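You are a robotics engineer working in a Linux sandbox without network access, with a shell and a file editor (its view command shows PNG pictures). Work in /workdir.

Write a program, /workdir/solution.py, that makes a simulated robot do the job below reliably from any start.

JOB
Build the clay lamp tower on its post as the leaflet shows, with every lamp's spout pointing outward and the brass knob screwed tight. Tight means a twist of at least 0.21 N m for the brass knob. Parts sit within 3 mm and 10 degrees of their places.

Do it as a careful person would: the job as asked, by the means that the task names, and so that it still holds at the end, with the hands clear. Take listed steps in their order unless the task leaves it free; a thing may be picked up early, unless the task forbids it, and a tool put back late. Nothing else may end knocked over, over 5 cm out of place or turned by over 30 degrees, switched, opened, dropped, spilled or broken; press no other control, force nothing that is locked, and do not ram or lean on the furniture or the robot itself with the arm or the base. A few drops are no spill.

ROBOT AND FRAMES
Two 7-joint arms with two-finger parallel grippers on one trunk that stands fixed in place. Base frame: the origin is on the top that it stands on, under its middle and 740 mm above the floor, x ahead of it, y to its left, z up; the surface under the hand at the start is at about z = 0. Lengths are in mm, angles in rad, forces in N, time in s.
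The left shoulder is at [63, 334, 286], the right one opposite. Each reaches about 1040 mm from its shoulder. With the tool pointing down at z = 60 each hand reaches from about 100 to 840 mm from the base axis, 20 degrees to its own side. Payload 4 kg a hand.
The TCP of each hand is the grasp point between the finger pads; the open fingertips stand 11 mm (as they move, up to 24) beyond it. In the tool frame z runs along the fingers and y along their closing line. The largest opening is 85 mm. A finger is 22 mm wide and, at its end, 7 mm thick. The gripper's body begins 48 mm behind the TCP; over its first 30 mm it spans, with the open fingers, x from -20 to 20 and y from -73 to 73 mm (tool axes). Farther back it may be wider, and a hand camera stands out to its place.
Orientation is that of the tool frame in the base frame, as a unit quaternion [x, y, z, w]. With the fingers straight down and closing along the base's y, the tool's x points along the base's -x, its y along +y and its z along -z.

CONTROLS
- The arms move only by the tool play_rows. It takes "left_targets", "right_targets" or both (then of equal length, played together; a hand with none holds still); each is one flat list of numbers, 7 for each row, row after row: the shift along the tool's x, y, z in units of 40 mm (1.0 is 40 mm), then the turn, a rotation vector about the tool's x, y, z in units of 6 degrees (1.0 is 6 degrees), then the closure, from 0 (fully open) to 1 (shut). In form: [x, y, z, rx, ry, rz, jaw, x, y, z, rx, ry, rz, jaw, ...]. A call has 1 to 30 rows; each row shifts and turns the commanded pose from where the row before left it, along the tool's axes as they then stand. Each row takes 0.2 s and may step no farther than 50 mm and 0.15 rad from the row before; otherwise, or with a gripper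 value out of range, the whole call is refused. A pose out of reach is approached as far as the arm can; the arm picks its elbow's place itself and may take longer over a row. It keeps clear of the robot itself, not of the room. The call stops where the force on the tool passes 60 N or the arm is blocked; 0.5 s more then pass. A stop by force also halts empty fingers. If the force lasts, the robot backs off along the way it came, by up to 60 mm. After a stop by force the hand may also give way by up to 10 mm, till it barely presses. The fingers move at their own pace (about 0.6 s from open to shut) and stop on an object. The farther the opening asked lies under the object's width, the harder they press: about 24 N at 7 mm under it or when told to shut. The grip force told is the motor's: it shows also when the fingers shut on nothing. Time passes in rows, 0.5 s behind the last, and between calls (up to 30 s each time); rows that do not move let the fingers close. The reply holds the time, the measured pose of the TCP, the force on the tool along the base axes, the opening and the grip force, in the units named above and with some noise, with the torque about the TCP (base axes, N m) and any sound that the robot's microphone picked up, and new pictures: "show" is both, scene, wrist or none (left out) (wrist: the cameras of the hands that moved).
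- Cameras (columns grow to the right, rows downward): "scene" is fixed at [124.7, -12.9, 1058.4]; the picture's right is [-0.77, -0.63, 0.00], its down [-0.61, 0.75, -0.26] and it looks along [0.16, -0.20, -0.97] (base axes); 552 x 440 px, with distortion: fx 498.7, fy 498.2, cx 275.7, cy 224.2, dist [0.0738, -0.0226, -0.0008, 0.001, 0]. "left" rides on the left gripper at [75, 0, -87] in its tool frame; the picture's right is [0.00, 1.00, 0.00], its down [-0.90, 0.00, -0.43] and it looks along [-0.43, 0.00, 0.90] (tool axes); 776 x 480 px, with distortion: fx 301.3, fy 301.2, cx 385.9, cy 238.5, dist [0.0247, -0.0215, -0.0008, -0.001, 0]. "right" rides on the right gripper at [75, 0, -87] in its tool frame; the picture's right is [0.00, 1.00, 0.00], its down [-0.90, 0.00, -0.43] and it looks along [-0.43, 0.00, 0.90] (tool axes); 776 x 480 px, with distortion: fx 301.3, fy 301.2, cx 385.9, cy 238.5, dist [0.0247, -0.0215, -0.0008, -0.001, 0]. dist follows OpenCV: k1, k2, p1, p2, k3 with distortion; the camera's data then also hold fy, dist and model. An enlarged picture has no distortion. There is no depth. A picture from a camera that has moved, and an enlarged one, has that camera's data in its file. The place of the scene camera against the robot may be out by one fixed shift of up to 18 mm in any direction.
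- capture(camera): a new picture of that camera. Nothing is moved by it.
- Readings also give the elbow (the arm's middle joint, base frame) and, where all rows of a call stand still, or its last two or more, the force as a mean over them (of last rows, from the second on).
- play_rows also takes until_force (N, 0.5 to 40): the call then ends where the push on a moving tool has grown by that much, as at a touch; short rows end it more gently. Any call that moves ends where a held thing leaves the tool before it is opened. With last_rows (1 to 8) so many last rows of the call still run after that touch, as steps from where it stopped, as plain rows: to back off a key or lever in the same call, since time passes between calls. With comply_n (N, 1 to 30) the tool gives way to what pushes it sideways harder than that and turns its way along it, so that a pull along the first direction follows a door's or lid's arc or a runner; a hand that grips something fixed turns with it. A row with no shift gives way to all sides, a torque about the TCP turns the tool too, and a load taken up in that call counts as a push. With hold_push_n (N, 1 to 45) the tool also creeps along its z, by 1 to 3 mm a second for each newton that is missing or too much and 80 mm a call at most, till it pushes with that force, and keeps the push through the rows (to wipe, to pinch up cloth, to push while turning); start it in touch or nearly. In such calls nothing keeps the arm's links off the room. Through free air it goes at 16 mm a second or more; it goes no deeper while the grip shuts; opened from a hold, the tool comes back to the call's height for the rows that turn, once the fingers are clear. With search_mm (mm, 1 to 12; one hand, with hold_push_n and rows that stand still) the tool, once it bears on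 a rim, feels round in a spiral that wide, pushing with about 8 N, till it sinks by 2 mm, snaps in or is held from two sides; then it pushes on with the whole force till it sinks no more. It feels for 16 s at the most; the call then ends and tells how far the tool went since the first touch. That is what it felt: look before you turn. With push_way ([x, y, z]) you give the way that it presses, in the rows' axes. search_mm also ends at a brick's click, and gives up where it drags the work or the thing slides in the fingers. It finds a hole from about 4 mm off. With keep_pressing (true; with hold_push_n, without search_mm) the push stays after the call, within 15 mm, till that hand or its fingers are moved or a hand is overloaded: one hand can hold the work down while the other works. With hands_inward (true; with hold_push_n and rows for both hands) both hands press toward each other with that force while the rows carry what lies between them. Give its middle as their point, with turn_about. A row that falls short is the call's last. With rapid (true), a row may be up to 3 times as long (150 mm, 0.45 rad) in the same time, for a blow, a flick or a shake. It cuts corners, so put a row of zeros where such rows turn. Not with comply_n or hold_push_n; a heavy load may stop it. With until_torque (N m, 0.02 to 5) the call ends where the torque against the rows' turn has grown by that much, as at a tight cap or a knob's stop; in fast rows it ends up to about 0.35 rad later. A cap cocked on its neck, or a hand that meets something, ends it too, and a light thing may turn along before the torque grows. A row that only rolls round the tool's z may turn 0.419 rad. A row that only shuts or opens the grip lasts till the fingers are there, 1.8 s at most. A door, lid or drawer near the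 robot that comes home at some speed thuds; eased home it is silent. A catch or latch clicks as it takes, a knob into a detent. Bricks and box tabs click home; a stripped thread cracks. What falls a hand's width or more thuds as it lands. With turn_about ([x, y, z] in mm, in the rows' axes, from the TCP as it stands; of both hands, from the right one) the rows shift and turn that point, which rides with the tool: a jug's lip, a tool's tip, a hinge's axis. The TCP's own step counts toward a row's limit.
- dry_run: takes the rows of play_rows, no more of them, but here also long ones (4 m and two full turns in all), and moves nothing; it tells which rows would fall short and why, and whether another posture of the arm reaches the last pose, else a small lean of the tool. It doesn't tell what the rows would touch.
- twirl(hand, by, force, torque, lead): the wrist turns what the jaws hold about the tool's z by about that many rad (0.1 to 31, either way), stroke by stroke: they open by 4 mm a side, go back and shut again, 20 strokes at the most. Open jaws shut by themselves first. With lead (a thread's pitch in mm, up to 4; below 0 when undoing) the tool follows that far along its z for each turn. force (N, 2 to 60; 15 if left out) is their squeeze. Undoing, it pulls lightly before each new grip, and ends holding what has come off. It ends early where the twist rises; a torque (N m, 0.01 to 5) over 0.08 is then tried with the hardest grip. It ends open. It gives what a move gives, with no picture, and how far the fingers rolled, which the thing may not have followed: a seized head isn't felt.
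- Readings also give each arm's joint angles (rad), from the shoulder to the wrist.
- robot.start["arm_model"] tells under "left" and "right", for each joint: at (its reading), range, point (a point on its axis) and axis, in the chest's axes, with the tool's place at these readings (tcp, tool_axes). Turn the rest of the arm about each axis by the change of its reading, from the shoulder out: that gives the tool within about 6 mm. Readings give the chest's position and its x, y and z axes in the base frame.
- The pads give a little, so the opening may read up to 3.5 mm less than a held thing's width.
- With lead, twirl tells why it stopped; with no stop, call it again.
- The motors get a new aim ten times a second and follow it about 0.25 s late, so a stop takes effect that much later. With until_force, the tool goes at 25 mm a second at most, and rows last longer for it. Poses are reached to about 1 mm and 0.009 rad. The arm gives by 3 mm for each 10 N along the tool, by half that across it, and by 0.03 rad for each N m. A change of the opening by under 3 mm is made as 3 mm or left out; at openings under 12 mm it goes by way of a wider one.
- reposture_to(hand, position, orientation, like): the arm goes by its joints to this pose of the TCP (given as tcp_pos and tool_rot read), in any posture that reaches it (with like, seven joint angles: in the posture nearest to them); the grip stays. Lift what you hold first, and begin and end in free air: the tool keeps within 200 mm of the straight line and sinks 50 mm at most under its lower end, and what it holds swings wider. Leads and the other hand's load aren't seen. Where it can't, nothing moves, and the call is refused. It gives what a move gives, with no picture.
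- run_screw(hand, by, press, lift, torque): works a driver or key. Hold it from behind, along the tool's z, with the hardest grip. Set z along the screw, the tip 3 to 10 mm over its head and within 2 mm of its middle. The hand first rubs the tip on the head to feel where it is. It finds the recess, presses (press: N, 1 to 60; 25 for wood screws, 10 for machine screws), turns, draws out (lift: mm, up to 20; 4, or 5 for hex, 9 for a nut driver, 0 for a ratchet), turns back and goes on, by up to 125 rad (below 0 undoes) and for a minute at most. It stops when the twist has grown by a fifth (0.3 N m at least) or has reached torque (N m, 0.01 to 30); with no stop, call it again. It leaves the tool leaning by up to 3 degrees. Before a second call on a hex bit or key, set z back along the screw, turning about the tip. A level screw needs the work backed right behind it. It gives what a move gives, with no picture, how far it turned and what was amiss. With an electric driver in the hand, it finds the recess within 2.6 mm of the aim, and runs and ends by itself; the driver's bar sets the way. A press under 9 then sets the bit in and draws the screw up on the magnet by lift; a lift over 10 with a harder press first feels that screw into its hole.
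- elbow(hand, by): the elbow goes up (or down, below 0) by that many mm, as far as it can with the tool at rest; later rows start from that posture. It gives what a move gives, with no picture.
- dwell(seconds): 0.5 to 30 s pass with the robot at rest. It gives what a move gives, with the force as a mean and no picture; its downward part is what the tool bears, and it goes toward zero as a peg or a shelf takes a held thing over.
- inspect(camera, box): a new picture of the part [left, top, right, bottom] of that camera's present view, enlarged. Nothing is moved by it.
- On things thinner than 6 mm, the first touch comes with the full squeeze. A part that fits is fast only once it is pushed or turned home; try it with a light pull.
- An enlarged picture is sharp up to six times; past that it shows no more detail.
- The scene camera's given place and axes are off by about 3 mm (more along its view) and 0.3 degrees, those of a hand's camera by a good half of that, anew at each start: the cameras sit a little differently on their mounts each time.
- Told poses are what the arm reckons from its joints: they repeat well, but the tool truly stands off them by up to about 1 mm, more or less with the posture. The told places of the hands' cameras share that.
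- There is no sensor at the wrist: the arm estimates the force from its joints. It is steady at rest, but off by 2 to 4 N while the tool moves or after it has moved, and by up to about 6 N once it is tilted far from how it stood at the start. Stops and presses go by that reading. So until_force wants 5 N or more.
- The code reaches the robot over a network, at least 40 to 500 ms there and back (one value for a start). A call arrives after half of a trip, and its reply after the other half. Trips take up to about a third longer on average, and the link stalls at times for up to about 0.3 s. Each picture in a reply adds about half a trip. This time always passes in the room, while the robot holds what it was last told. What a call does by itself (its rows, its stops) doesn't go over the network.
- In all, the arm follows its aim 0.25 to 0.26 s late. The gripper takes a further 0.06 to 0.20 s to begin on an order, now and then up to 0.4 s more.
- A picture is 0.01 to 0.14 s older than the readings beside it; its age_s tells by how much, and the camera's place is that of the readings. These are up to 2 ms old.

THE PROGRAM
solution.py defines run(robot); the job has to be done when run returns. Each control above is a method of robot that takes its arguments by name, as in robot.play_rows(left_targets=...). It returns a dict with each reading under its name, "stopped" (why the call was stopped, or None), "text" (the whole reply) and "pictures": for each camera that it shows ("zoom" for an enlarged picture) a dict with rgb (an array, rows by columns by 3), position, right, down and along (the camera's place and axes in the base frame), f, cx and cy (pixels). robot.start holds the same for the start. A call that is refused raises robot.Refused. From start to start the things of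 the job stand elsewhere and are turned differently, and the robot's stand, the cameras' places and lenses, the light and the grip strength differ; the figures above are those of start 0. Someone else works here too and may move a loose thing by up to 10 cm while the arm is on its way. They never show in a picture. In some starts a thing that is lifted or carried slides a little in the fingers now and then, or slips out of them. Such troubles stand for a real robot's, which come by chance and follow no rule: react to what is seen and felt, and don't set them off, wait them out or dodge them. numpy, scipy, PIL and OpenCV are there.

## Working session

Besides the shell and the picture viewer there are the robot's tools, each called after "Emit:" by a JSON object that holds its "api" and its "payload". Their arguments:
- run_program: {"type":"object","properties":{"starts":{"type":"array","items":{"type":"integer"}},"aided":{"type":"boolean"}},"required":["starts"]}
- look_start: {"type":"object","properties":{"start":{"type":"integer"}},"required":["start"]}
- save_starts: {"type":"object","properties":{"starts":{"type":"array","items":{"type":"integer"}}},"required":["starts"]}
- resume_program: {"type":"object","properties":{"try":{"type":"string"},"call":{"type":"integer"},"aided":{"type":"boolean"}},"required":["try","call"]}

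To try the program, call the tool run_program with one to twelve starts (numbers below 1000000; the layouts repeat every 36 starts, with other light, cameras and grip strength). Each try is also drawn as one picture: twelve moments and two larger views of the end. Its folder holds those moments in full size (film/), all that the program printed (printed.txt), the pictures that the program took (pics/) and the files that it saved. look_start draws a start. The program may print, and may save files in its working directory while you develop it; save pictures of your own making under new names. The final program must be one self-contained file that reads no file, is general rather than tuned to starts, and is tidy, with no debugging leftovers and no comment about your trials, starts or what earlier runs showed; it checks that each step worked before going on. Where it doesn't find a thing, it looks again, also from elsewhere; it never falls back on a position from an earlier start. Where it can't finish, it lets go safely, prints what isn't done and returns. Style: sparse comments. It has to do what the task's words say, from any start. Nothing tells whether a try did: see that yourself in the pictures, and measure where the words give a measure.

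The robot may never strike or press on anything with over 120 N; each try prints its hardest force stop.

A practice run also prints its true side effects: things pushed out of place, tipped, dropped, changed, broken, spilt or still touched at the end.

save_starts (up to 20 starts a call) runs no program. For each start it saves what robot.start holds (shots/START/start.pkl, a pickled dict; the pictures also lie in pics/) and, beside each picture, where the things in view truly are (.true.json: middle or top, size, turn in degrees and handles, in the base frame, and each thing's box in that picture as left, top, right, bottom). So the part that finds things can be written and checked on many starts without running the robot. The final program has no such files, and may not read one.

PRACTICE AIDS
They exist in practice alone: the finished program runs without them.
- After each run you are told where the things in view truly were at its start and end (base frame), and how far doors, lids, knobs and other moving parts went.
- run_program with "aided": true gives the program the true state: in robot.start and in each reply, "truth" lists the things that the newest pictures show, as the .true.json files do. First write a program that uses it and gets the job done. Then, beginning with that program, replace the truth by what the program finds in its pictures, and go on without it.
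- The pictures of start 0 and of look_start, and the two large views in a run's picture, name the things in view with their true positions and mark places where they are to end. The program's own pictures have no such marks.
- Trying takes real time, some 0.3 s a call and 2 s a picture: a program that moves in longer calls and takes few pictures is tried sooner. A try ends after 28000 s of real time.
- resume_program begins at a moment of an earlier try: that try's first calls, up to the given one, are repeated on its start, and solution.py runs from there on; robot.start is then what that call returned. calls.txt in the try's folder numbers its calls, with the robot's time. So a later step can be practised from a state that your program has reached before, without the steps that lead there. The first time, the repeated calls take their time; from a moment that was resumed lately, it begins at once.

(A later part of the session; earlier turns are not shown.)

View /workdir/my/a.png

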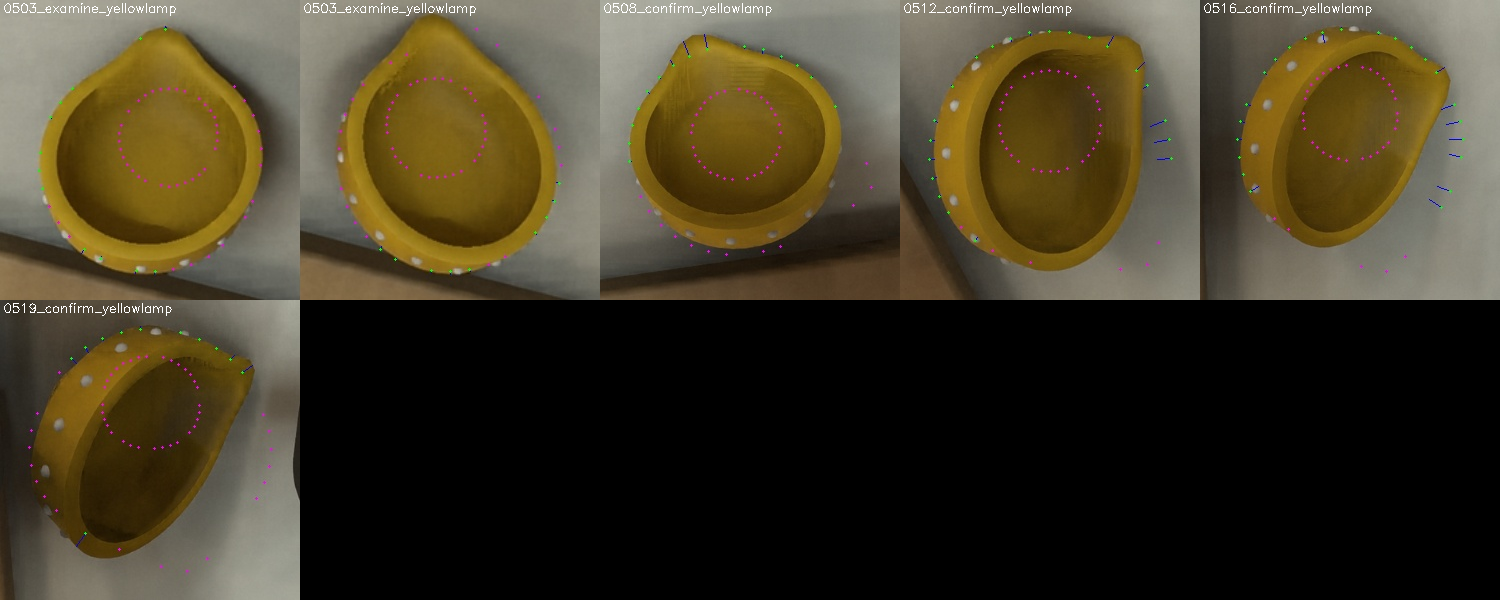

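```bash
cd /workdir; wc -l src/*; cat build.sh; cat src/30_vision.py
```

```text
   97 src/05_dev.py
   95 src/10_geom.py
   89 src/15_parts.py
  205 src/20_arm.py
  294 src/30_vision.py
  205 src/35_table.py
  226 src/40_plan.py
  546 src/50_job.py
 1757 total
#!/bin/sh
cd /workdir
parts="src/15_parts.py src/30_vision.py src/20_arm.py src/35_table.py src/40_plan.py src/50_job.py"
if [ "$1" = final ]; then cat src/10_geom.py $parts | grep -v '# dev$' > solution.py
else cat src/10_geom.py src/05_dev.py $parts $1 > solution.py; fi
python3 -m py_compile solution.py && wc -l solution.py


# ---------------------------------------------------------------- pictures

WAYS = ring_of(32).astype(np.float32)
FREE = np.array([0.01, 0.01, 0.01, 2, 2, 2])
ROUGH = np.array([1, 1, 1, 200, 200, 200])
UPRIGHT = np.array([0.01, 0.01, 0.01, 1e9, 1e9, 2])
NEARLY_LEVEL = np.array([0.05, 0.05, 3, 3e3, 3e3, 2])
NEARLY_STILL = np.array([3, 3, 100, 1e9, 1e9, 5e3])
ON_LEVEL = np.array([0.01, 0.01, 30, 1e9, 1e9, 2])


def ramp(value, low, high):
    return np.clip((value - low) / (high - low), 0, 1)


def sample(image, pixels):
    flat = pixels.reshape(-1, pixels.shape[-2], 2).astype(np.float32)
    parts = [cv2.remap(image, flat[i:i + 30000], None, cv2.INTER_LINEAR, borderValue=(np.nan,) * 4)
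             for i in range(0, len(flat), 30000)]
    return np.concatenate(parts).reshape(pixels.shape[:-1] + image.shape[2:])


def lens_of(picture):
    return np.array([picture["f"], picture.get("fy", picture["f"])]), np.array([picture["cx"], picture["cy"]])


def frame_of(picture):
    axes = np.column_stack([picture[name] for name in ("right", "down", "along")])
    return pose(picture["position"], Rotation.from_matrix(axes).as_matrix())


def straightened(picture):
    (fx, fy), (cx, cy) = lens_of(picture)
    lens = np.array([[fx, 0, cx], [0, fy, cy], [0, 0, 1]])
    return cv2.undistort(picture["rgb"].astype(np.float32), lens, np.array(picture.get("dist", np.zeros(5)), float))


class Camera:
    """A hand camera. Its white comes from the table, its true place on the mount from the open fingertips."""

    def __init__(self, pictures):
        self.focal, self.centre = lens_of(pictures[0])
        images = np.array([straightened(picture) for picture in pictures])
        self.size = np.array(images.shape[2:0:-1])
        logs = np.log(images[:, :int(self.centre[1]):4, ::4].reshape(-1, 3) + 6)
        self.white = np.median(logs[(np.ptp(logs, axis=1) < 0.33) & (logs[:, 1] > np.median(logs[:, 1]) - 0.3)], axis=0)
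        (left, row_a), (right, row_b) = (self.fingertip(images.max(0).mean(2), side) for side in (-1, 1))
        ahead = 123.7 * (1 - 0.6825 / (right - left))
        self.offset = np.array([(left + right) / 2 * (ahead - 123.7), 17.3 - (row_a + row_b) / 2 * (116.8 - ahead), ahead])

    def fingertip(self, grey, side):
        def edge(profile):
            drop = np.maximum(-np.diff(profile), 0)
            peak = np.argmax(drop[3:-6] > 0.45 * drop.max()) + 3
            near = peak + drop[peak:peak + 3].argmax() + np.arange(-3, 4)
            return np.average(near + 0.5, weights=drop[near] ** 2 + 1e-6)

        column, row = (self.centre + self.focal * [side * 0.395, 0.15]).round().astype(int)
        top = row - 16 + edge(grey[row - 16:row + 20, column - 2:column + 3].mean(1))
        column, row = ([self.centre[0], top] + self.focal * [side * 0.345, 0.11]).round().astype(int)
        columns = column + side * np.arange(-16, 20)
        inner = columns[0] + side * edge(grey[row - 3:row + 4, columns].mean(0))
        return ([inner, top] - self.centre) / self.focal


class View:
    """A picture sorted by colour, with its camera's pose."""

    def __init__(self, camera, picture):
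        self.rgb, self.frame = straightened(picture), frame_of(picture) @ pose(camera.offset)
        self.focal, self.centre = lens_of(picture)
        red, green, blue = np.moveaxis(np.log(cv2.GaussianBlur(self.rgb, (0, 0), 0.8) + 6) - camera.white, 2, 0)
        hue, depth = np.degrees(np.arctan2(green - blue, red - green)), np.hypot(red - green, green - blue)
        black = ((depth < 0.3) & (red < -0.4)) | (red < -2.1)
        black[:max(0, int(self.centre[1] + 0.045 * self.focal[1]))] = False
        black = cv2.morphologyEx(black.astype(np.uint8), cv2.MORPH_OPEN, np.ones((5, 5)))
        self.hidden = cv2.dilate(black | (self.rgb.max(2) == 0), np.ones((3, 3))) > 0
        colours = {"red": ramp(depth, 0.35, 0.55) * ramp(hue, 18, 10) * (hue > -50),
                   "clay": ramp(depth, 0.33, 0.53) * ramp(hue, 10, 18) * ramp(hue, 48, 40),
                   "gold": ramp(depth, 0.42, 0.62) * ramp(hue, 52, 62) * (hue < 110),
                   "wood": (depth > 0.15) & (depth < 0.5) & (hue > 35) & (hue < 80),
                   "table": (depth < 0.2) & (red > -0.9)}
        gleams = (red > 0) & (depth > 0.2) & (hue > 65) & (hue < 110)
        filled = cv2.morphologyEx(colours["gold"], cv2.MORPH_CLOSE, np.ones((2 * round(self.focal[0] / 75) + 1,) * 2))
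        colours["gold"] = np.where(gleams, filled, colours["gold"])
        self.tint = np.where((depth < 0.17) & (red > -0.6) & ~self.hidden, green - blue, np.float32(np.nan))
        self.colours = {name: cv2.morphologyEx(share.astype(np.float32), cv2.MORPH_CLOSE, np.ones((3, 3)))
                        for name, share in colours.items()}

    def project(self, points):
        local = ((points - self.frame[:3, 3]) @ self.frame[:3, :3]).astype(np.float32)
        depth = np.maximum(local[..., 2], 1)
        return (local[..., :2] / depth[..., None] * self.focal + self.centre).astype(np.float32), depth

    def cover(self, pieces):
        mask = np.zeros(self.hidden.shape, np.uint8)
        for piece in pieces:
            pixels, depth = self.project(piece)
            if depth.min() > 20:
                cv2.fillConvexPoly(mask, cv2.convexHull(pixels.round().astype(np.int32)), 1)
        margin = 2 * int(1 + self.focal[0] / 250) + 1
        return cv2.dilate(mask, np.ones((margin, margin))) > 0

    def showing(self, colours, covered=()):
        """The share of those colours in each pixel; unknown behind the hand and the given pieces."""
        share = np.minimum(sum(self.colours[colour] for colour in colours), 1)
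        return np.where(self.hidden | self.cover(covered), np.float32(np.nan), share)

    def edge_field(self):
        """For each pixel a vector that tells how clear an edge runs there, and which way."""
        down, right = np.gradient(cv2.GaussianBlur(np.sqrt(self.rgb + 25), (0, 0), 2), axis=(0, 1))
        energy = (right ** 2 + down ** 2).sum(2, keepdims=True)
        field = np.dstack([(right ** 2 - down ** 2).sum(2), (2 * right * down).sum(2)])
        return (field / (energy + 12 * np.median(energy) + 0.004)).astype(np.float32)

    def square_near(self, point, side, cell=0.15):
        """The level square whose sides show the sharpest edges: its pose, and how far it stands out from other headings."""
        grid = np.stack(np.meshgrid(*[np.arange(-70, 71) * cell] * 2, [0], indexing="ij"), -1)[:, :, 0]
        half, found = round(side / 2 / cell), []
        for frame in pose(point, spin(rad(np.arange(90)))):
            image = np.log(np.nan_to_num(sample(self.rgb, self.project(apply(frame, grid))[0])) + 20)
            image, score = cv2.GaussianBlur(image, (0, 0), 1), 0
            for axis, size in enumerate([(2 * half, 1), (1, 2 * half)]):
                edge = np.sqrt(np.linalg.norm(cv2.blur(np.gradient(image, axis=axis), size), axis=-1))
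                score = score + np.roll(edge, half, axis) + np.roll(edge, -half, axis)
            score = score[half:-half, half:-half]
            found.append((score.max(), frame @ pose(grid[half:-half, half:-half].reshape(-1, 3)[score.argmax()])))
        scores = np.array([score for score, _ in found])
        return found[scores.argmax()][1], scores.max() / np.median(scores)

    def outline(self, kind, poses):
        """For each pose, piece and way in the picture: the outermost point, and whether no other piece covers it."""
        points = apply(poses[:, None], kind.pieces)
        extent = self.project(points)[0] @ WAYS.T
        rim = np.take_along_axis(points, extent.argmax(2)[..., None], 2)
        beyond = (self.project(rim)[0] + 2.5 * WAYS) @ WAYS.T
        return rim, ~(beyond[:, :, :, None] <= extent.max(2)[:, None, None]).all(-1).any(-1)

    def gaps(self, kind, poses, shown, reach):
        """How far (mm) the colour's edge lies outside the outline, with the points and their outward ways."""
        rim, bare = self.outline(kind, poses)
        pixels, depth = self.project(rim)
        scale = depth / self.focal[0]
        steps = np.maximum(reach / scale, 2.5)[..., None] * np.linspace(-1, 1, 16, dtype=np.float32)
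        share = sample(shown, pixels[..., None, :] + steps[..., None] * WAYS[:, None])
        index = np.cumsum(np.nan_to_num(share - 0.5) - 1e-4, -1).argmax(-1)[..., None]
        inner, outer = (np.take_along_axis(share, np.minimum(index + i, 15), -1)[..., 0] for i in (0, 1))
        found = np.take_along_axis(steps, index, -1)[..., 0]
        found += (steps[..., 1] - steps[..., 0]) * np.clip((inner - 0.5) / np.maximum(inner - outer, 0.01), 0, 1)
        valid = bare & np.isfinite(found + share[..., 7] + share[..., 8])
        if reach <= 4:
            across = np.nan_to_num(found)[..., None] + np.linspace(-2.5, 2.5, 9, dtype=np.float32)
            rgb = sample(self.rgb, pixels[..., None, :] + across[..., None] * WAYS[:, None])
            inner, outer = rgb[..., :1, :], rgb[..., -1:, :]
            way = inner - outer
            way -= 0.7 * unit(outer) * (way * unit(outer)).sum(-1, keepdims=True)
            blend = np.clip(((rgb - outer) * way).sum(-1) / (((inner - outer) * way).sum(-1) + 1), 0, 1)
            found = found + np.nan_to_num(blend.sum(-1) - 4.5) * 0.625
        normal = WAYS @ self.frame[:3, :2].T - (((pixels - self.centre) / self.focal) * WAYS).sum(-1)[..., None] * self.frame[:3, 2]
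        stretch = np.linalg.norm(normal, axis=-1)
        flat = lambda a: a.reshape((len(poses), -1) + a.shape[3:])
        return [flat(a) for a in (np.where(valid, found * scale / stretch, 0), valid, rim, normal / stretch[..., None], scale)]


def fit(kind, poses, sights, stiffness=FREE, reaches=(12, 10, 8, 6, 4, 3), axes=np.eye(3)):
    """Moves a batch of poses until their outlines lie on the edges seen; `stiffness` holds them along `axes`.

    Gives the poses, their mean misfit in mm and how many outline points were seen."""
    poses, moved = np.array(poses).reshape(-1, 4, 4), 0
    basis = np.kron(np.eye(2), axes)
    hold = basis @ np.diag(stiffness) @ basis.T
    for reach in reaches:
        gap, valid, rim, normal, scale = (np.concatenate(a, 1) for a in zip(*[view.gaps(kind, poses, shown, reach) for view, shown in sights]))
        middle = apply(poses, kind.middle)
        slope = np.concatenate([normal, np.cross(rim - middle, normal)], -1)
        weight = valid / (1 + (3 * gap / reach) ** 2) / (0.3 + scale ** 2)
        weighted = np.swapaxes(slope * weight[..., None], 1, 2)
        step = np.linalg.solve(weighted @ slope + hold, weighted @ gap[..., None] - hold @ (moved + np.zeros((len(poses), 6, 1))))
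        moved, step = moved + step, step[..., 0]
        poses[:, :3, :3] = turn(step[:, 3:]) @ poses[:, :3, :3]
        poses[:, :3, 3] = middle[:, 0] + step[:, :3] - poses[:, :3, :3] @ kind.middle[0]
    left = np.minimum(np.abs(gap - (slope @ step[..., None])[..., 0]) + 3 * (np.abs(gap) > 0.9 * np.maximum(reach, 2.5 * scale)), 3)
    weight = valid / (0.3 + scale ** 2)
    return poses, ((left * weight).sum(1) + 3) / (weight.sum(1) + 1), valid.sum(1)


def best_of(poses, misfit, seen):
    best = misfit.argmin()
    return poses[best], misfit[best], seen[best]


def refit(thing, sights, stiffness, **options):
    """The fit near the pose that a part is thought to have. A spout that is not there is looked for all round."""
    poses, misfit, seen = fit(thing.kind, thing.pose @ thing.kind.turns, sights, stiffness, **options)
    best = np.argmin(misfit + 0.3 * (np.arange(len(poses)) > 0))
    return poses[best], misfit[best], seen[best]


def bore_axes(kind, middle, views):
    """A bead's outline hardly shows how it leans, but the dark mouth of its bore does: its axes, and how clear that is."""
    lean, bearing = (grid.ravel() for grid in np.meshgrid(rad(np.arange(0, 91, 2)), rad(np.arange(0, 360, 3))))
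    axes, score = spin(bearing) @ turn(np.outer(lean, [0, 1, 0])), 0
    for view in views:
        facing = axes[:, :, 2] @ unit(view.frame[:3, 3] - middle)
        mouths = pose(middle + np.sign(facing)[:, None] * axes[:, :, 2] * kind.height / 2, axes)
        image = np.where(view.hidden, np.float32(np.nan), np.log(view.rgb[..., 0] + 20))
        ring = lambda radius: sample(image, view.project(apply(mouths, np.column_stack([radius * ring_of(24), np.zeros(24)])))[0])
        for width in (0.7, 1.8):
            step = np.nan_to_num(np.clip(ring(BORE + width) - ring(BORE - width), -0.3, 0.3))
            score = score + step.mean(1) * (np.abs(facing) > 0.3) / 0.6
    return axes[score.argmax()], score.max()


def locate(kind, middle, guess, sights, support=lambda frame: (0, True)):
    """The way in which the part most likely rests with its middle near a point: pose, misfit, points seen.

    `guess` holds the axes that it is thought to have. `support` tells how far a pose is above
    what it would rest on, and whether anything props it."""
    def leans(frame):
        return tilt(frame) > rad(8 if support(frame)[1] else 28)

    def settled(poses, stiffness):
        frame, misfit, seen = best_of(*fit(kind, poses, sights, stiffness, (8, 6, 4, 4, 3, 3)))
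        for _ in range(2):
            if abs(support(frame)[0]) > 0.05:
                frame = shifted(frame, -UP * support(frame)[0])
                frame, misfit, seen = best_of(*fit(kind, frame, sights, stiffness + 1e9 * np.eye(6)[2], (10, 6, 4, 3)))
        return kind.plain(frame), misfit, seen

    found = []
    for lean in (None, *kind.rests):
        stiffness = UPRIGHT if lean is None else FREE
        axes = spin(np.arange(12) * np.pi / 6 if lean else heading(guess)[None]) @ turn([0, lean or 0, 0])
        axes = np.concatenate([axes, [guess]]) if lean == 0 else axes
        poses, misfit, _ = fit(kind, pose(middle - axes @ kind.middle[0], axes), sights, np.maximum(stiffness, FREE * ROUGH), (14, 12, 8, 6))
        frame, misfit, seen = settled(poses[misfit.argsort()[:2], None] @ kind.turns, stiffness)
        if lean is None or leans(frame) and tilt(frame) < max(kind.rests[-1], tilt(guess)) + rad(25):
            found.append((misfit if lean is None else 1.2 * misfit + 0.05, (frame, misfit, seen)))
    best = min(found, key=lambda entry: entry[0])[1]
    for _ in range(3 * (kind.flip is not None)):
        middle = apply(best[0], kind.middle)[0]
        axes, clearness = bore_axes(kind, middle, [view for view, _ in sights])
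        axes = axes if leans(pose(middle - axes @ kind.middle[0], axes)) else np.eye(3)
        note("   bore %.2f tilt %.0f" % (clearness, np.degrees(tilt(axes))), middle) if sights[0][0].focal[0] > 500 else 0  # dev
        if clearness > 0.9:
            best = settled(pose(middle - axes @ kind.middle[0], axes), np.maximum(UPRIGHT, 1e9 * np.eye(6)[5]))
    return best


class Imprint:
    """The edges that a picture shows on a part, pinned to its surface, by which it is followed in the fingers."""

    SPREAD = np.array([2.0, 0.5, 2.0, 0.015, 0.12, 0.04])

    def __init__(self, view, thing, frame):
        field, self.random = view.edge_field(), np.random.default_rng(0)
        rows, columns = np.nonzero(view.cover(thing.pieces) & ~view.hidden & (np.linalg.norm(field, axis=2) > 0.35))
        pixels = self.random.permutation(np.column_stack([columns, rows]))[:900]
        camera = np.linalg.inv(thing.pose) @ view.frame
        rays = np.column_stack([(pixels - view.centre) / view.focal, np.ones(len(pixels))]) @ camera[:3, :3].T
        depth = np.min([self.depths(piece, camera[:3, 3], rays) for piece in thing.kind.pieces], axis=0)
        hit = np.isfinite(depth)
        self.points, self.edges = camera[:3, 3] + rays[hit] * depth[hit, None], field[pixels[hit, 1], pixels[hit, 0]]
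        closing = frame[:3, 1] @ thing.pose[:3, :3]
        self.pivot = pose(np.mean(thing.kind.band) * UP, spin(np.arctan2(-closing[0], closing[1])))

    @staticmethod
    def depths(piece, origin, rays):
        """How far along each ray it meets or grazes the piece."""
        faces = ConvexHull(piece).equations
        slope, height = rays @ faces[:, :3].T + 1e-9, faces[:, :3] @ origin + faces[:, 3]
        (near, far), (nearer, farther) = ((np.where(slope < 0, (margin - height) / slope, 0).max(1),
                                           np.where(slope > 0, (margin - height) / slope, 1e4).min(1)) for margin in (0, 1))
        return np.where(near < far, near, np.where(nearer < farther, (nearer + farther) / 2, np.inf))

    def follow(self, view, frame):
        """The pose near `frame` at which the edges match best, and how well they do (0 to 1)."""
        def poses(moves):
            return frame @ self.pivot @ pose(moves[:, :3], turn(moves[:, 3:])) @ np.linalg.inv(self.pivot)

        field, found = view.edge_field(), []
        for share, blurs in ((0.15, (1.5, 1, 1, 0.5, 0.5, 0.5)), (1, (6, 5, 4, 3, 3, 2, 2, 1, 1, 0.5, 0.5, 0.5))):
            best, spread = np.zeros(6), np.diag((share * self.SPREAD) ** 2)
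            for blur in blurs:
                moves = np.vstack([best, self.random.multivariate_normal(best, spread, 500)])
                seen = sample(cv2.GaussianBlur(field, (0, 0), blur * view.focal[0] / 600), view.project(apply(poses(moves), self.points))[0])
                score = np.nansum(seen * self.edges, (1, 2)) / ((self.edges ** 2).sum() + 1) - 0.004 * ((moves / self.SPREAD) ** 2).sum(1)
                elite = moves[np.argsort(-score)[:40]]
                best, spread = elite[0], 1.5 * np.cov(elite.T)
            found.append((score.max(), best))
        score, best = max(found, key=lambda entry: entry[0])
        return poses(best[None])[0], score
```

```bash
cd /workdir; cat src/35_table.py
```

```text
# ---------------------------------------------------------------- the table

CELL, CORNER = 2.0, np.array([-200.0, -900.0])
CELLS = np.stack(np.meshgrid(np.arange(550), np.arange(900), indexing="ij"), -1) * CELL + CORNER
CLUTTER, LEAFLET, LEAFLET_SLOPE, FENCE, WALL = 100.0, 275.0, 1.65, 232.0, 1500.0


def cells(points):
    index = np.clip((points[..., :2] - CORNER) / CELL + 0.5, 0, np.array(CELLS.shape[:2]) - 1).astype(np.int32)
    return index[..., 0], index[..., 1]


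def disc(radius):
    return cv2.getStructuringElement(cv2.MORPH_ELLIPSE, (2 * round(radius / CELL) + 1,) * 2)


def stamp(heights, pieces):
    """The height map raised to the tops of convex pieces."""
    drawn = np.zeros(CELLS.shape[:2], np.float32)
    for piece in sorted(pieces, key=lambda piece: piece[:, 2].max()):
        cv2.fillConvexPoly(drawn, cv2.convexHull(np.column_stack(cells(piece)[::-1])), float(piece[:, 2].max()))
    return np.maximum(heights, drawn)


def mosaic(sights, height):
    """The mean of what the views show on a level plane; 0 where none does."""
    plane = np.dstack([CELLS, np.full(CELLS.shape[:2], height)])
    layers = np.array([sample(shown, view.project(plane)[0]) for view, shown in sights])
    return np.nansum(layers, 0) / np.maximum(np.isfinite(layers).sum(0), 1, dtype=np.float32)


def patches(mask, close, least):
    """The cell centres of each connected patch that covers at least so many square mm."""
    mask = cv2.morphologyEx(cv2.morphologyEx(mask.astype(np.uint8), cv2.MORPH_OPEN, disc(6)), cv2.MORPH_CLOSE, disc(close))
    count, labels, stats, _ = cv2.connectedComponentsWithStats(mask)
    return [CELLS[labels == i].astype(np.float32) for i in range(1, count) if stats[i, 4] * CELL ** 2 > least]


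def spots(kind, seen, count):
    """Where the part's footprint matches the mosaic best: point and heading."""
    bearings = np.arange(0, kind.period, rad(7.5)) if 0 < kind.period < np.pi else [0.0]
    half, scores = int(np.abs(kind.pieces[..., :2]).max() * 1.1 / CELL) + 12, []
    for bearing in bearings:
        inside = (stamp(0, apply(pose([*CELLS[half, half], 1], spin(bearing)), kind.pieces)) > 0)[:2 * half + 1, :2 * half + 1]
        inside = inside.astype(np.float32)
        around = cv2.dilate(inside, disc(16)) - cv2.dilate(inside, disc(6))
        scores.append(cv2.filter2D(seen, -1, inside / inside.sum() - around / around.sum()))
    score, found = np.max(scores, 0), []
    while len(found) < count and score.max() > 0.25:
        cell = np.unravel_index(score.argmax(), score.shape)
        found.append((CELLS[cell], bearings[np.argmax([layer[cell] for layer in scores])]))
        cv2.circle(score, (int(cell[1]), int(cell[0])), int(30 / CELL), 0, -1)
    return found


class Table:
    """What stands where."""

    def __init__(self):
        self.things = []
        self.level = self.ground = np.zeros(CELLS.shape[:2], np.float32)
        self.wall, self.mishaps = -np.inf, []

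    def all(self, kind):
        return [thing for thing in self.things if thing.kind is kind]

    def pieces(self, without=None):
        return [piece for thing in self.things if thing is not without for piece in thing.pieces]

    def sights(self, thing, views, held=None):
        """The thing's colour in each view, unknown where something nearer or of the same colour is."""
        others = [(other.kind.colours & thing.kind.colours, piece) for other in self.things
                  if other not in (held, *thing.parts) for piece in other.pieces]
        range_of = lambda view, point: np.linalg.norm(point - view.frame[:3, 3])
        return [(view, view.showing(thing.kind.colours, [piece for alike, piece in others if alike or
                                                         range_of(view, piece.mean(0)) < range_of(view, thing.middle)]))
                for view in views]

    def gauge(self, thing):
        """A function that tells how far the part would float above what it can rest on, and whether anything props it."""
        lowest, highest = cv2.erode(self.level, disc(6)), cv2.dilate(stamp(self.level, self.pieces(thing)), disc(6))

        def support(frame):
            points, gap = apply(frame, thing.kind.pieces.reshape(-1, 3)), frame[2, 3] - self.level[cells(frame[:3, 3])]
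            low, high = points[:, 2] - lowest[cells(points)], points[:, 2] - highest[cells(points)]
            if tilt(frame) > 0.01 or abs(gap) > 5:
                gap = min(low.min(), 0) + max(high.min(), 0)
            return gap, (low - high)[high < 2].any()

        return support

    def find(self, views):
        """Looks for all the parts that are not accounted for, on the table and then higher up on the tower."""
        for group in ([FOOT], TIERS, [SHORT_BEAD, TALL_BEAD], [RED_LAMP], [YELLOW_LAMP, KNOB]):
            ledges = [thing.pose[2, 3] + 30 for thing in self.things if thing.placed and thing.kind in (FOOT, *TIERS)]
            for height in [20] + ledges + [POST_TOP + 12] * bool(ledges):
                missing = {kind: max(STEPS.count(kind), 1) - len(self.all(kind)) for kind in group}
                for thing in self.candidates(missing, views, height) if any(missing.values()) else ():
                    if missing[thing.kind] and all(np.linalg.norm(other.middle - thing.middle) > 28 for other in self.things):
                        missing[thing.kind] -= 1
                        self.things += [thing] + [Thing(POST, thing.pose)] * (thing.kind is FOOT)
                        self.things[-1].placed = thing.placed = thing.kind is FOOT
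        for kind in TIERS:
            if self.all(FOOT) and not self.all(kind):
                self.find_fallen(kind, views)

    def find_fallen(self, kind, views, step=6):
        """Looks for a tier that lies aslant: it fills the space where the views agree on clay that no other part explains."""
        grid = np.moveaxis(np.indices((140, 210, 70)), 0, -1) * step + np.r_[self.all(FOOT)[0].pose[:2, 3] - [440, 630], -102]
        sights = [(view, view.showing(kind.colours, self.pieces())) for view in views]
        votes = sum(np.nan_to_num(3 * sample(shown, view.project(grid)[0]) - 2) for view, shown in sights)
        votes = np.where(grid[..., 2] < 0, -4, np.clip(votes, -4, 4))
        inner = np.pad(np.ones(np.array(votes.shape) - 34, bool), 17)
        hubs = np.argsort(-ndimage.gaussian_filter(np.maximum(votes, 0), 8) * (votes >= 0) * inner, axis=None)[:3000]
        votes = (votes + ndimage.maximum_filter(votes, 3)).ravel()
        rings = (kind.seats[:, None] + 14 * ring_of(4)).reshape(-1, 2)
        plate = np.concatenate([rings, 0.35 * kind.seats, 0.6 * kind.seats])
        points = np.r_[np.column_stack([plate, np.full(len(plate), RING_TOP / 2)]), [[0, 0, 28]] * 2] - kind.middle
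        found = []
        for axes in Rotation.random(6000, random_state=0).as_matrix():
            score = votes[hubs[:, None] + (points @ axes.T / step).round().astype(int) @ (np.array(inner.strides))].sum(1)
            found.append((score.max(), pose(grid.reshape(-1, 3)[hubs[score.argmax()]] - axes @ kind.middle[0], axes)))
        starts = np.array([frame for _, frame in sorted(found, key=lambda entry: -entry[0])[:10]])
        near = sorted(sights, key=lambda sight: -self.how_well(sight, starts[0, :3, 3]))[:5]
        poses, misfit, seen = fit(kind, starts, near, FREE, (14, 12, 10, 8, 6, 4, 3, 3))
        frame, misfit, seen = best_of(poses, misfit + (seen < 0.7 * seen.max()), seen)
        note("   fallen", kind.name, Thing(kind, frame).middle, "tilt %.0f m%.2f n%d" % (np.degrees(tilt(frame)), misfit, seen), "votes", max(s for s, _ in found))  # dev
        if misfit < 1.7 and seen > 60:
            self.things.append(Thing(kind, frame))

    def candidates(self, missing, views, height):
        """What looks like a missing part with its middle at about that height, the likeliest first."""
        colours = next(iter(missing)).colours
        known = [piece for thing in self.things if thing.kind.colours == colours for piece in thing.pieces]
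        sights = [(view, view.showing(colours, known)) for view in views]
        seen, found = mosaic(sights, height), []
        if height > 20:
            seen[np.linalg.norm(CELLS - self.all(FOOT)[0].pose[:2, 3], axis=-1) > 150] = 0
        for kind in (kind for kind in missing if missing[kind]):
            for point, bearing in spots(kind, seen, sum(missing.values()) + 2):
                near = sorted(sights, key=lambda sight: -self.how_well(sight, np.r_[point, height]))[:4]
                frame, misfit, count = locate(kind, np.r_[point, height - 12 + kind.height / 2], spin(bearing), near)
                thing = Thing(kind, frame)
                note("   cand", kind.name, thing.middle, round(np.degrees(tilt(frame))), round(misfit, 2), count) if height > 20 else 0  # dev
                if misfit < 1.7 + kind.gloss and count >= 24 and -35 < thing.pieces[..., 2].min() - height < 10:
                    found.append((misfit, thing))
        return [thing for _, thing in sorted(found, key=lambda entry: entry[0])]

    def move_tower(self, part, frame):
        """Shifts and turns all that is built so that one part of it comes to stand at `frame`."""
        motion = pose([*frame[:2, 3], part.pose[2, 3]], frame[:3, :3]) @ np.linalg.inv(part.pose)
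        for thing in self.things:
            if thing.placed:
                thing.pose = motion @ thing.pose

    def find_tower(self, views):
        """Finds what is built so far, in case it has been moved."""
        tower = joined([thing for thing in self.things if thing.placed and thing.kind is not POST])
        sights = [(view, view.showing(tower.kind.colours)) for view in views]
        near = sorted(sights, key=lambda sight: -self.how_well(sight, tower.middle))[:3]
        frame, misfit, _ = best_of(*fit(tower.kind, tower.pose, near, ON_LEVEL))
        note("   whole tower", frame[:3, 3] - tower.pose[:3, 3], misfit)  # dev
        for point, _ in spots(FOOT, mosaic(sights, 20), 2) if misfit > 1.3 else ():
            starts = pose([*point, 0], spin(np.arange(20) * np.pi / 10))
            found = best_of(*fit(tower.kind, starts, near, ON_LEVEL, (24, 18, 12, 8, 6, 4, 3)))
            note("   whole tower at", point, found[0][:3, 3] - tower.pose[:3, 3], found[1])  # dev
            if found[1] < misfit - 0.2:
                frame, misfit, _ = found
        self.move_tower(tower, frame)

    def seems_gone(self, thing, views):
        """Whether a part that was in its place looks as if it had been knocked out of it."""
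        near = sorted(self.sights(thing, views), key=lambda sight: -self.how_well(sight, thing.middle))[:5]
        frame, misfit, seen = refit(thing, near, NEARLY_LEVEL + NEARLY_STILL * np.eye(6)[5])
        note("   still there?", thing.kind.name, "m%.2f n%d d%s r%s" % (misfit, seen, *change(thing.pose, frame, np.eye(3))))  # dev
        return seen > 15 and (misfit > 1.8 or apart(frame, thing.pose) > 7 or turned(frame, thing.pose) > rad(15))

    @staticmethod
    def how_well(sight, point):
        view, shown = sight
        around = point + 20 * np.column_stack([ring_of(8), np.zeros(8)])
        return np.isfinite(sample(shown, view.project(around)[0])).mean() - np.linalg.norm(point - view.frame[:3, 3]) / 1000

    def chart(self, views):
        """Maps the boards, the leaflet and whatever else is not bare table, and fences off the walls ahead and to the right."""
        covers = [view.cover(self.pieces()) for view in views]
        plane = lambda image, height: mosaic([(view, np.where(view.hidden, np.float32(np.nan), image(view, cover)))
                                              for view, cover in zip(views, covers)], height)
        boards = [cv2.minAreaRect(patch) for patch in patches(plane(lambda v, c: v.colours["wood"], BOARD) > 0.5, 12, 20000)]
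        self.level = stamp(0, [np.column_stack([cv2.boxPoints(box), np.full(4, BOARD)]) for box in boards if max(box[1]) < 330])
        bare = plane(lambda v, c: np.maximum(np.maximum(v.colours["table"], v.colours["wood"]), c), 4) > 0.25
        self.ground = np.maximum(self.level, CLUTTER * cv2.morphologyEx((~bare).astype(np.float32), cv2.MORPH_OPEN, disc(10)))
        leaflet = np.zeros(CELLS.shape[:2], bool)
        tint, near = mosaic([(view, view.tint) for view in views], 0), cv2.dilate(self.level, disc(110)) > 0
        paper = tint < np.median(tint[near & (self.level == 0)]) - 0.04
        for patch in patches(paper & (CELLS[..., 0] > np.median(CELLS[near, 0])), 16, 15000):
            leaflet[cells(patch)] = near[cells(patch)].any()
        behind = np.maximum.accumulate(leaflet, 0)
        self.ground = np.maximum(self.ground, np.minimum(behind * (10 + behind.cumsum(0) * CELL * LEAFLET_SLOPE), LEAFLET)).astype(np.float32)
        if self.level.any():
            low, high = CELLS[self.level > 0].min(0), CELLS[self.level > 0].max(0)
            self.wall = low[1] - FENCE
            self.ground[(CELLS[..., 1] < self.wall) | (CELLS[..., 0] > high[0] + FENCE)] = WALL
```

```bash
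cd /workdir; sed -n 1,290p src/50_job.py
```

```text
# ---------------------------------------------------------------- the job

HIGH, STAND_OFF, KNOB_REST, SEATED, ASKEW = 325.0, 70.0, 183.0, 3.5, rad(7)
GUARD, TWIST, PITCH, ATTEMPTS = 9.0, 0.32, 1.0, 7
KNOB_GRIP = 5.5 + fingertip(KNOB.width)
OFFSETS = np.array([(x, y, z) for x in range(-200, 201, 50) for y in range(-200, 201, 50) for z in (0, 50) if np.hypot(x, y) < 230], float)


class Job:
    def __init__(self, robot):
        self.robot, self.table = robot, Table()
        self.arms = [Arm(robot, hand) for hand in ("left", "right")]
        self.active, self.centre = None, (self.arms[0].at[:2, 3] + self.arms[1].at[:2, 3]) / 2
        self.stack, self.done, self.tried, self.post_heading, self.jammed = FOOT.height, [], [], 0.0, False

    def other(self, arm):
        return self.arms[arm is self.arms[0]]

    def room(self, arm, without=None, slack=0):
        """With a part in hand the room is a little wider, so that a plan once begun still fits."""
        return Room(self.table, arm, self.other(arm), without or arm.held, 2 if arm.held else slack)

    def todo(self):
        steps = list(STEPS)
        for thing in self.done:
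            steps.remove(thing.kind)
        return steps

    # ------------------------------------------------------------ looking

    def post_at(self, arm, ahead, aside):
        """A pose high over the work, with the hand straight down and the camera ahead."""
        point = np.array([np.clip(self.centre[0], 300, 400) + ahead, self.centre[1] + arm.side * aside]) - arm.base
        least = 340 if arm.base[1] - arm.wall < 200 else 220
        return pose([*(arm.base + unit(point) * np.clip(np.linalg.norm(point), least, 570)), HIGH], tool_axes(0.0))

    def cross(self, arm, goal):
        """Takes an empty hand up and over to a high pose."""
        arm.rise(HOVER)
        for height in (HIGH, HIGH, 295, HOVER):
            routes = Routes(arm, arm.joints, shifted(arm.at, UP * (height - arm.at[2, 3])), goal[None])
            path = routes.paths[0, :Routes.ACROSS]
            if np.isfinite(routes.cost[0]) and arm.can_follow(path):
                return arm.go(path)
            arm.raise_elbow()
        note("   reposture", arm.hand, arm.joints, arm.at[:3, 3], goal[:3, 3], routes.cost)  # dev
        arm.move(shifted(arm.at, UP * (HIGH - arm.at[2, 3])), 25)
        arm.reposture(goal, [0, 0.3, 0, 1.6, 0, 1.2, 0])

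    def park(self, arm, far=False):
        aside = max(470, 520 - self.centre[1]) if arm.side > 0 else 520 if far else 470
        goal = self.post_at(arm, 230 if far else -80, aside)
        if apart(arm.at, goal) > 10:
            self.cross(arm, goal)
            arm.raise_elbow()
            arm.unwind()

    def begin(self):
        """Turns the cameras to the work and finds its middle."""
        for arm in self.arms:
            arm.rise(HIGH)
        for arm in self.arms:
            arm.pictures = [self.robot.start["pictures"][arm.hand], arm.picture()]
            self.cross(arm, pose([400, arm.at[1, 3], HIGH], tool_axes(0.0)))
            arm.raise_elbow()
            arm.pictures.append(arm.picture())
            arm.camera = Camera(arm.pictures)
        views = [View(arm.camera, picture) for arm in self.arms for picture in arm.pictures[1:]]
        for self.centre, _ in spots(FOOT, mosaic([(view, view.showing(FOOT.colours)) for view in views], 15), 1):
            note("centre", self.centre)  # dev
            self.arms[1].wall = self.centre[1] - 610

    def survey(self, shift=0.0):
        """Pictures the whole table and finds every loose part anew."""
        for arm in sorted(self.arms, key=lambda arm: -arm.side * (arm.at[1, 3] - self.centre[1])):
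            arm.set_jaw(FULL_OPENING)
            self.park(arm)
        views = []
        for arm in self.arms:
            pictures = []
            for ahead, aside in ((130, 390), (130, 110), (-80, 110), (-80, 390)):
                self.cross(arm, self.post_at(arm, ahead + shift, aside - abs(shift)))
                pictures.append(arm.picture())
            if not self.table.things:
                arm.camera = Camera(arm.pictures + pictures)
            views += [View(arm.camera, picture) for picture in pictures]
            self.park(arm)
        self.active, self.table.things = None, [thing for thing in self.table.things if thing.placed and self.done]
        if self.done:
            self.table.find_tower(views)
            for lamp in [thing for thing in self.done if thing.kind in LAMPS and self.table.seems_gone(thing, views)]:
                self.done.remove(lamp)
                lamp.placed = False
        self.table.find(views)
        self.table.chart(views)
        self.arms[1].wall = self.table.wall
        report(self, views)  # dev
        if not self.table.all(FOOT):
            raise Trouble("the foot was not found")

    def study(self, arm, thing, count):
        """Enlarged views of a thing from places near the hand where the fingers and their load don't hide it."""
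        wide, room, start, views = arm.view(), self.room(arm), arm.at, []
        rim, bare = wide.outline(thing.kind, thing.pose[None])
        score = np.nan_to_num(sample((~wide.hidden).astype(np.float32), wide.project(rim[bare] - OFFSETS[:, None])[0])).mean(1)
        sight = thing.middle - wide.frame[:3, 3] - OFFSETS
        facing = thing.pose[:3, 2] * np.sign(thing.pose[2, 2]) if thing.kind in LAMPS else UP
        score -= np.linalg.norm(OFFSETS * [1, 1, 3], axis=1) / 2000 + 0.6 * (1 + unit(sight) @ facing)
        goals, shape = shifted(np.broadcast_to(start, (len(OFFSETS), 4, 4)), OFFSETS), hand_shape(arm.jaw - PLAY)
        for _ in range(count):
            paths = between(arm.at, goals, 6)
            cost, _, places = strain(arm, arm.joints, paths)
            for i in np.argsort(0.1 * cost - score)[:np.isfinite(cost).sum()]:
                if room.clear(paths[i], places[i], shape) and arm.can_follow(paths[i]):
                    arm.go(goals[i])
                    score += np.minimum(np.linalg.norm((OFFSETS - OFFSETS[i])[:, :2], axis=1), 150) / 400
                    note("   look", thing.kind.name, OFFSETS[i])  # dev
                    break
            views.append(arm.view(thing))
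        return views

    def look_down(self, point, distances):
        """Brings either camera over the point, or short of it by one of the distances."""
        goals = pose([0, 0, HOVER], tool_axes(AZIMUTHS, 0.3))
        goals[:, :2, 3] = point[:2] - (goals @ self.arms[0].mount)[:, :2, 3]
        goals = np.concatenate([shifted(goals, -distance * unit(goals[:, :3, 0] * [1, 1, 0])) for distance in distances])
        return self.reach(goals, FULL_OPENING - PLAY)[0]

    def examine(self, thing):
        """Finds out closely how a loose part lies."""
        views = self.study(self.look_down(thing.middle, (0, 120)), thing, 2)
        sights = self.table.sights(thing, views)
        thing.pose, misfit, seen = locate(thing.kind, thing.middle, thing.pose[:3, :3], sights, self.table.gauge(thing))
        check(self, "examine", thing, misfit, seen, views)  # dev
        if misfit > 1.2 or seen < 20:
            raise Trouble(f"the {thing.kind.name} is not where it was")

    def confirm(self, arm, thing):
        """Makes sure that the part still lies before the fingers; gives the view and the pose that it shows."""
        view = arm.view(thing)
        frame, misfit, seen = refit(thing, self.table.sights(thing, [view]), NEARLY_STILL, reaches=(8, 6, 4, 3),
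                                    axes=thing.pose[:3, :3] if thing.kind in LAMPS else np.eye(3))
        check(self, "confirm d%s r%s" % change(thing.pose, frame, arm.at[:3, :3]), Thing(thing.kind, frame, [thing]), misfit, seen, [view])  # dev
        if seen > 8 and (misfit > 1.9 + thing.kind.gloss or apart(frame, thing.pose) > (4 if turned(frame, thing.pose) < ASKEW else 8)):
            raise Trouble(f"the {thing.kind.name} has been moved")
        return view, frame

    def follow(self, arm):
        """Finds out how the part sits in the fingers by now; tells whether that could be seen."""
        thing = arm.held
        if not arm.holds():
            raise Trouble(f"the {thing.kind.name} is not in the fingers")
        view = arm.view(thing)
        frame, match = arm.imprint.follow(view, thing.pose)
        followed(self, arm, view, frame, match)  # dev
        if match > 0.35:
            arm.grip, thing.pose = np.linalg.inv(arm.at) @ frame, frame
        return match > 0.35

    # ------------------------------------------------------------ the tower

    @property
    def top(self):
        """The highest part of the tower that stands out enough to be measured."""
        return [thing for thing in self.table.all(FOOT) + self.done if thing.kind in (FOOT, *TIERS)][-1]

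    @property
    def post(self):
        return self.table.all(POST)[0]

    def measure_tower(self, arm, count):
        """Finds the tower closely by its top part and the lamps on that."""
        top = joined([self.top] + [lamp for lamp in self.done if lamp.kind in LAMPS and lamp.pose[2, 3] > self.top.pose[2, 3]])
        for _ in range(2):
            views = self.study(arm, top, count)
            frame, misfit, seen = best_of(*fit(top.kind, top.pose, self.table.sights(top, views, arm.held), ON_LEVEL))
            check(self, "tower d%s r%.1f" % ((frame - top.pose)[:3, 3], np.degrees(wrap(heading(frame) - heading(top.pose)))), Thing(top.kind, frame, top.parts), misfit, seen, views)  # dev
            # Past a load, little shows of the foot: that counts for less than what was seen before.
            if arm.held and self.top.kind is FOOT and seen >= 10 and misfit <= 1.3 and apart(frame, top.pose) < 5:
                return self.table.move_tower(top, shifted(top.pose, 0.35 * (frame - top.pose)[:3, 3]))
            if seen >= 20 and misfit <= 1.3:
                return self.table.move_tower(top, frame)
        if seen >= 20 or not arm.held or apart(frame, top.pose) > 8:
            raise Trouble("the tower is not where it was")

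    def measure_post(self):
        """Finds the heading of the square post from straight above."""
        arm = self.look_down(self.post.middle, (0,))
        self.measure_tower(arm, 1)
        goal = shifted(arm.at, (self.post.pose - arm.at @ arm.mount @ pose(arm.camera.offset))[:3, 3] * [1, 1, 0])
        arm.go([goal, shifted(goal, UP * (235 - goal[2, 3]))])
        view = arm.view(self.post)
        square, clearness = view.square_near(self.post.pose[:3, 3] + UP * POST_TOP, 9)
        post_truth(self, view, square, clearness)  # dev
        if clearness < 1.3:
            raise Trouble("the post's square was not made out")
        self.post_heading = heading(square)

    def seats(self, kind):
        """All the poses in which the part would be in its place."""
        if kind in LAMPS:
            tier = self.table.all(TIERS[LAMPS.index(kind)])[0]
            rings = tier.pose @ pose([[*seat, RING_TOP - PEG] for seat in tier.kind.seats], spin(np.arctan2(*tier.kind.seats.T[::-1])))
            return np.array([ring for ring in rings if all(apart(ring, thing.pose) > 25 for thing in self.done if thing.kind is kind)])
        bearings = self.post_heading + np.arange(4) * np.pi / 2 if kind in TIERS else np.arange(12) * np.pi / 6
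        seats = pose([*self.post.pose[:2, 3], KNOB_REST if kind is KNOB else self.stack], spin(bearings))
        return seats if kind.flip is None else np.concatenate([seats, seats @ kind.flip])

    def accept(self, thing):
        """Counts the part as built in if it sits in one of its places."""
        seats = self.seats(thing.kind)
        seat, frame = seats[apart(seats, thing.pose).argmin()], thing.kind.plain(thing.pose)
        askew = abs(wrap(heading(frame) - heading(seat))) if thing.kind in LAMPS else 0
        if apart(frame, seat) < 4 and max(askew, tilt(frame)) < ASKEW:
            thing.pose, thing.placed = pose(seat[:3, 3], spin(heading(frame))), True
            self.done.append(thing)
            self.stack += thing.kind.height * (thing.kind not in LAMPS)
        return thing.placed

    def verify(self, arm, thing):
        """Looks at a part that has just been let go. A bead, which does not show against the clay, was felt going home."""
        if thing.kind.flip is None:
            views = self.study(arm, thing, 1)
            frame, misfit, seen = refit(thing, self.table.sights(thing, views), NEARLY_LEVEL)
            check(self, "verify d%s r%s" % change(thing.pose, frame, np.eye(3)), Thing(thing.kind, frame, thing.parts), misfit, seen, views)  # dev
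            if misfit > 1.2:
                return False
            thing.pose = frame
        return self.accept(thing)

    # ------------------------------------------------------------ handling

    def take_over(self, arm):
        if self.active is not arm and self.active:
            self.park(self.active)
        self.active = arm

    def reach(self, goals, width, without=None):
        """Brings either empty hand over one of the tool poses."""
        def effort(arm):
            return awkward(arm, goals).min() + np.linalg.norm(goals[0, :2, 3] - arm.base) / 500 + 0.5 * (arm is not self.active)

        for arm in sorted(self.arms, key=effort):
            self.take_over(arm)
            arm.raise_elbow()
            found = plan_reach(arm, self.room(arm, without), goals, width)
            if found:
                arm.set_jaw(width + PLAY)
                arm.go(found[1])
                return arm, found[0]
        raise Trouble("no arm gets there")

    def free_spots(self, thing, origin):
        """A few places beside the tower with room round them; for a part that stood well on one side, on the other."""
        heights, radius = stamp(self.table.ground, self.table.pieces(thing)), np.abs(thing.kind.pieces[..., :2]).max()
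        flat = (heights == self.table.level) & (cv2.morphologyEx(heights, cv2.MORPH_GRADIENT, disc(2)) == 0)
        space = cv2.distanceTransform(flat.astype(np.uint8), cv2.DIST_L2, 5) * CELL - radius
        sides = np.array([[np.clip(self.centre[0], 350, 390), self.centre[1] + side] for side in (-240, 240)])
        away = np.min([np.linalg.norm(CELLS - side, axis=-1) for side in sides
                       if tilt(origin) > 0.01 or np.linalg.norm(origin[:2, 3] - side) > 120], 0)
        score = np.minimum(space, 45) - away / 10 - np.linalg.norm(CELLS - thing.middle[:2], axis=-1) / 50
        score[space < 8] = -np.inf
        for arm in self.arms:
            score -= 40 * ramp(np.linalg.norm(CELLS - arm.base, axis=-1), 330, 230)
        for _ in range(5):
            cell = np.unravel_index(score.argmax(), score.shape)
            if np.isfinite(score[cell]):
                yield np.r_[CELLS[cell], heights[cell]]
                score[np.linalg.norm(CELLS - CELLS[cell], axis=-1) < 110] = -np.inf

    def choose(self, thing):
        """A plan to pick the part up for its place, or else to set it down better. What goes on the post must stand first."""
        ready = thing.kind in LAMPS or tilt(thing.pose) < 0.01
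        rooms = lambda slack=0: [self.room(arm, thing, slack) for arm in self.arms]
        dump_state(self, thing)  # dev
        for limit in (6, np.inf):
            plan = plan_fetch(self.arms, rooms(), thing, self.seats(thing.kind), self.active) if ready else plan_shift(self.arms, rooms(), thing, self.active)
            if plan and plan.cost < limit and self.active in (None, plan.arm):
                return plan
            self.take_over(None)
        for slack, far in ((0, False), (0, True), (2, True), (2, False)):
            self.park(self.arms[1], far)
            plan = plan_shift(self.arms, rooms(slack), thing, None)
            if plan:
                return plan
        raise Trouble(f"there is no way to take the {thing.kind.name}")

    def descend(self, arm, goal, what):
```

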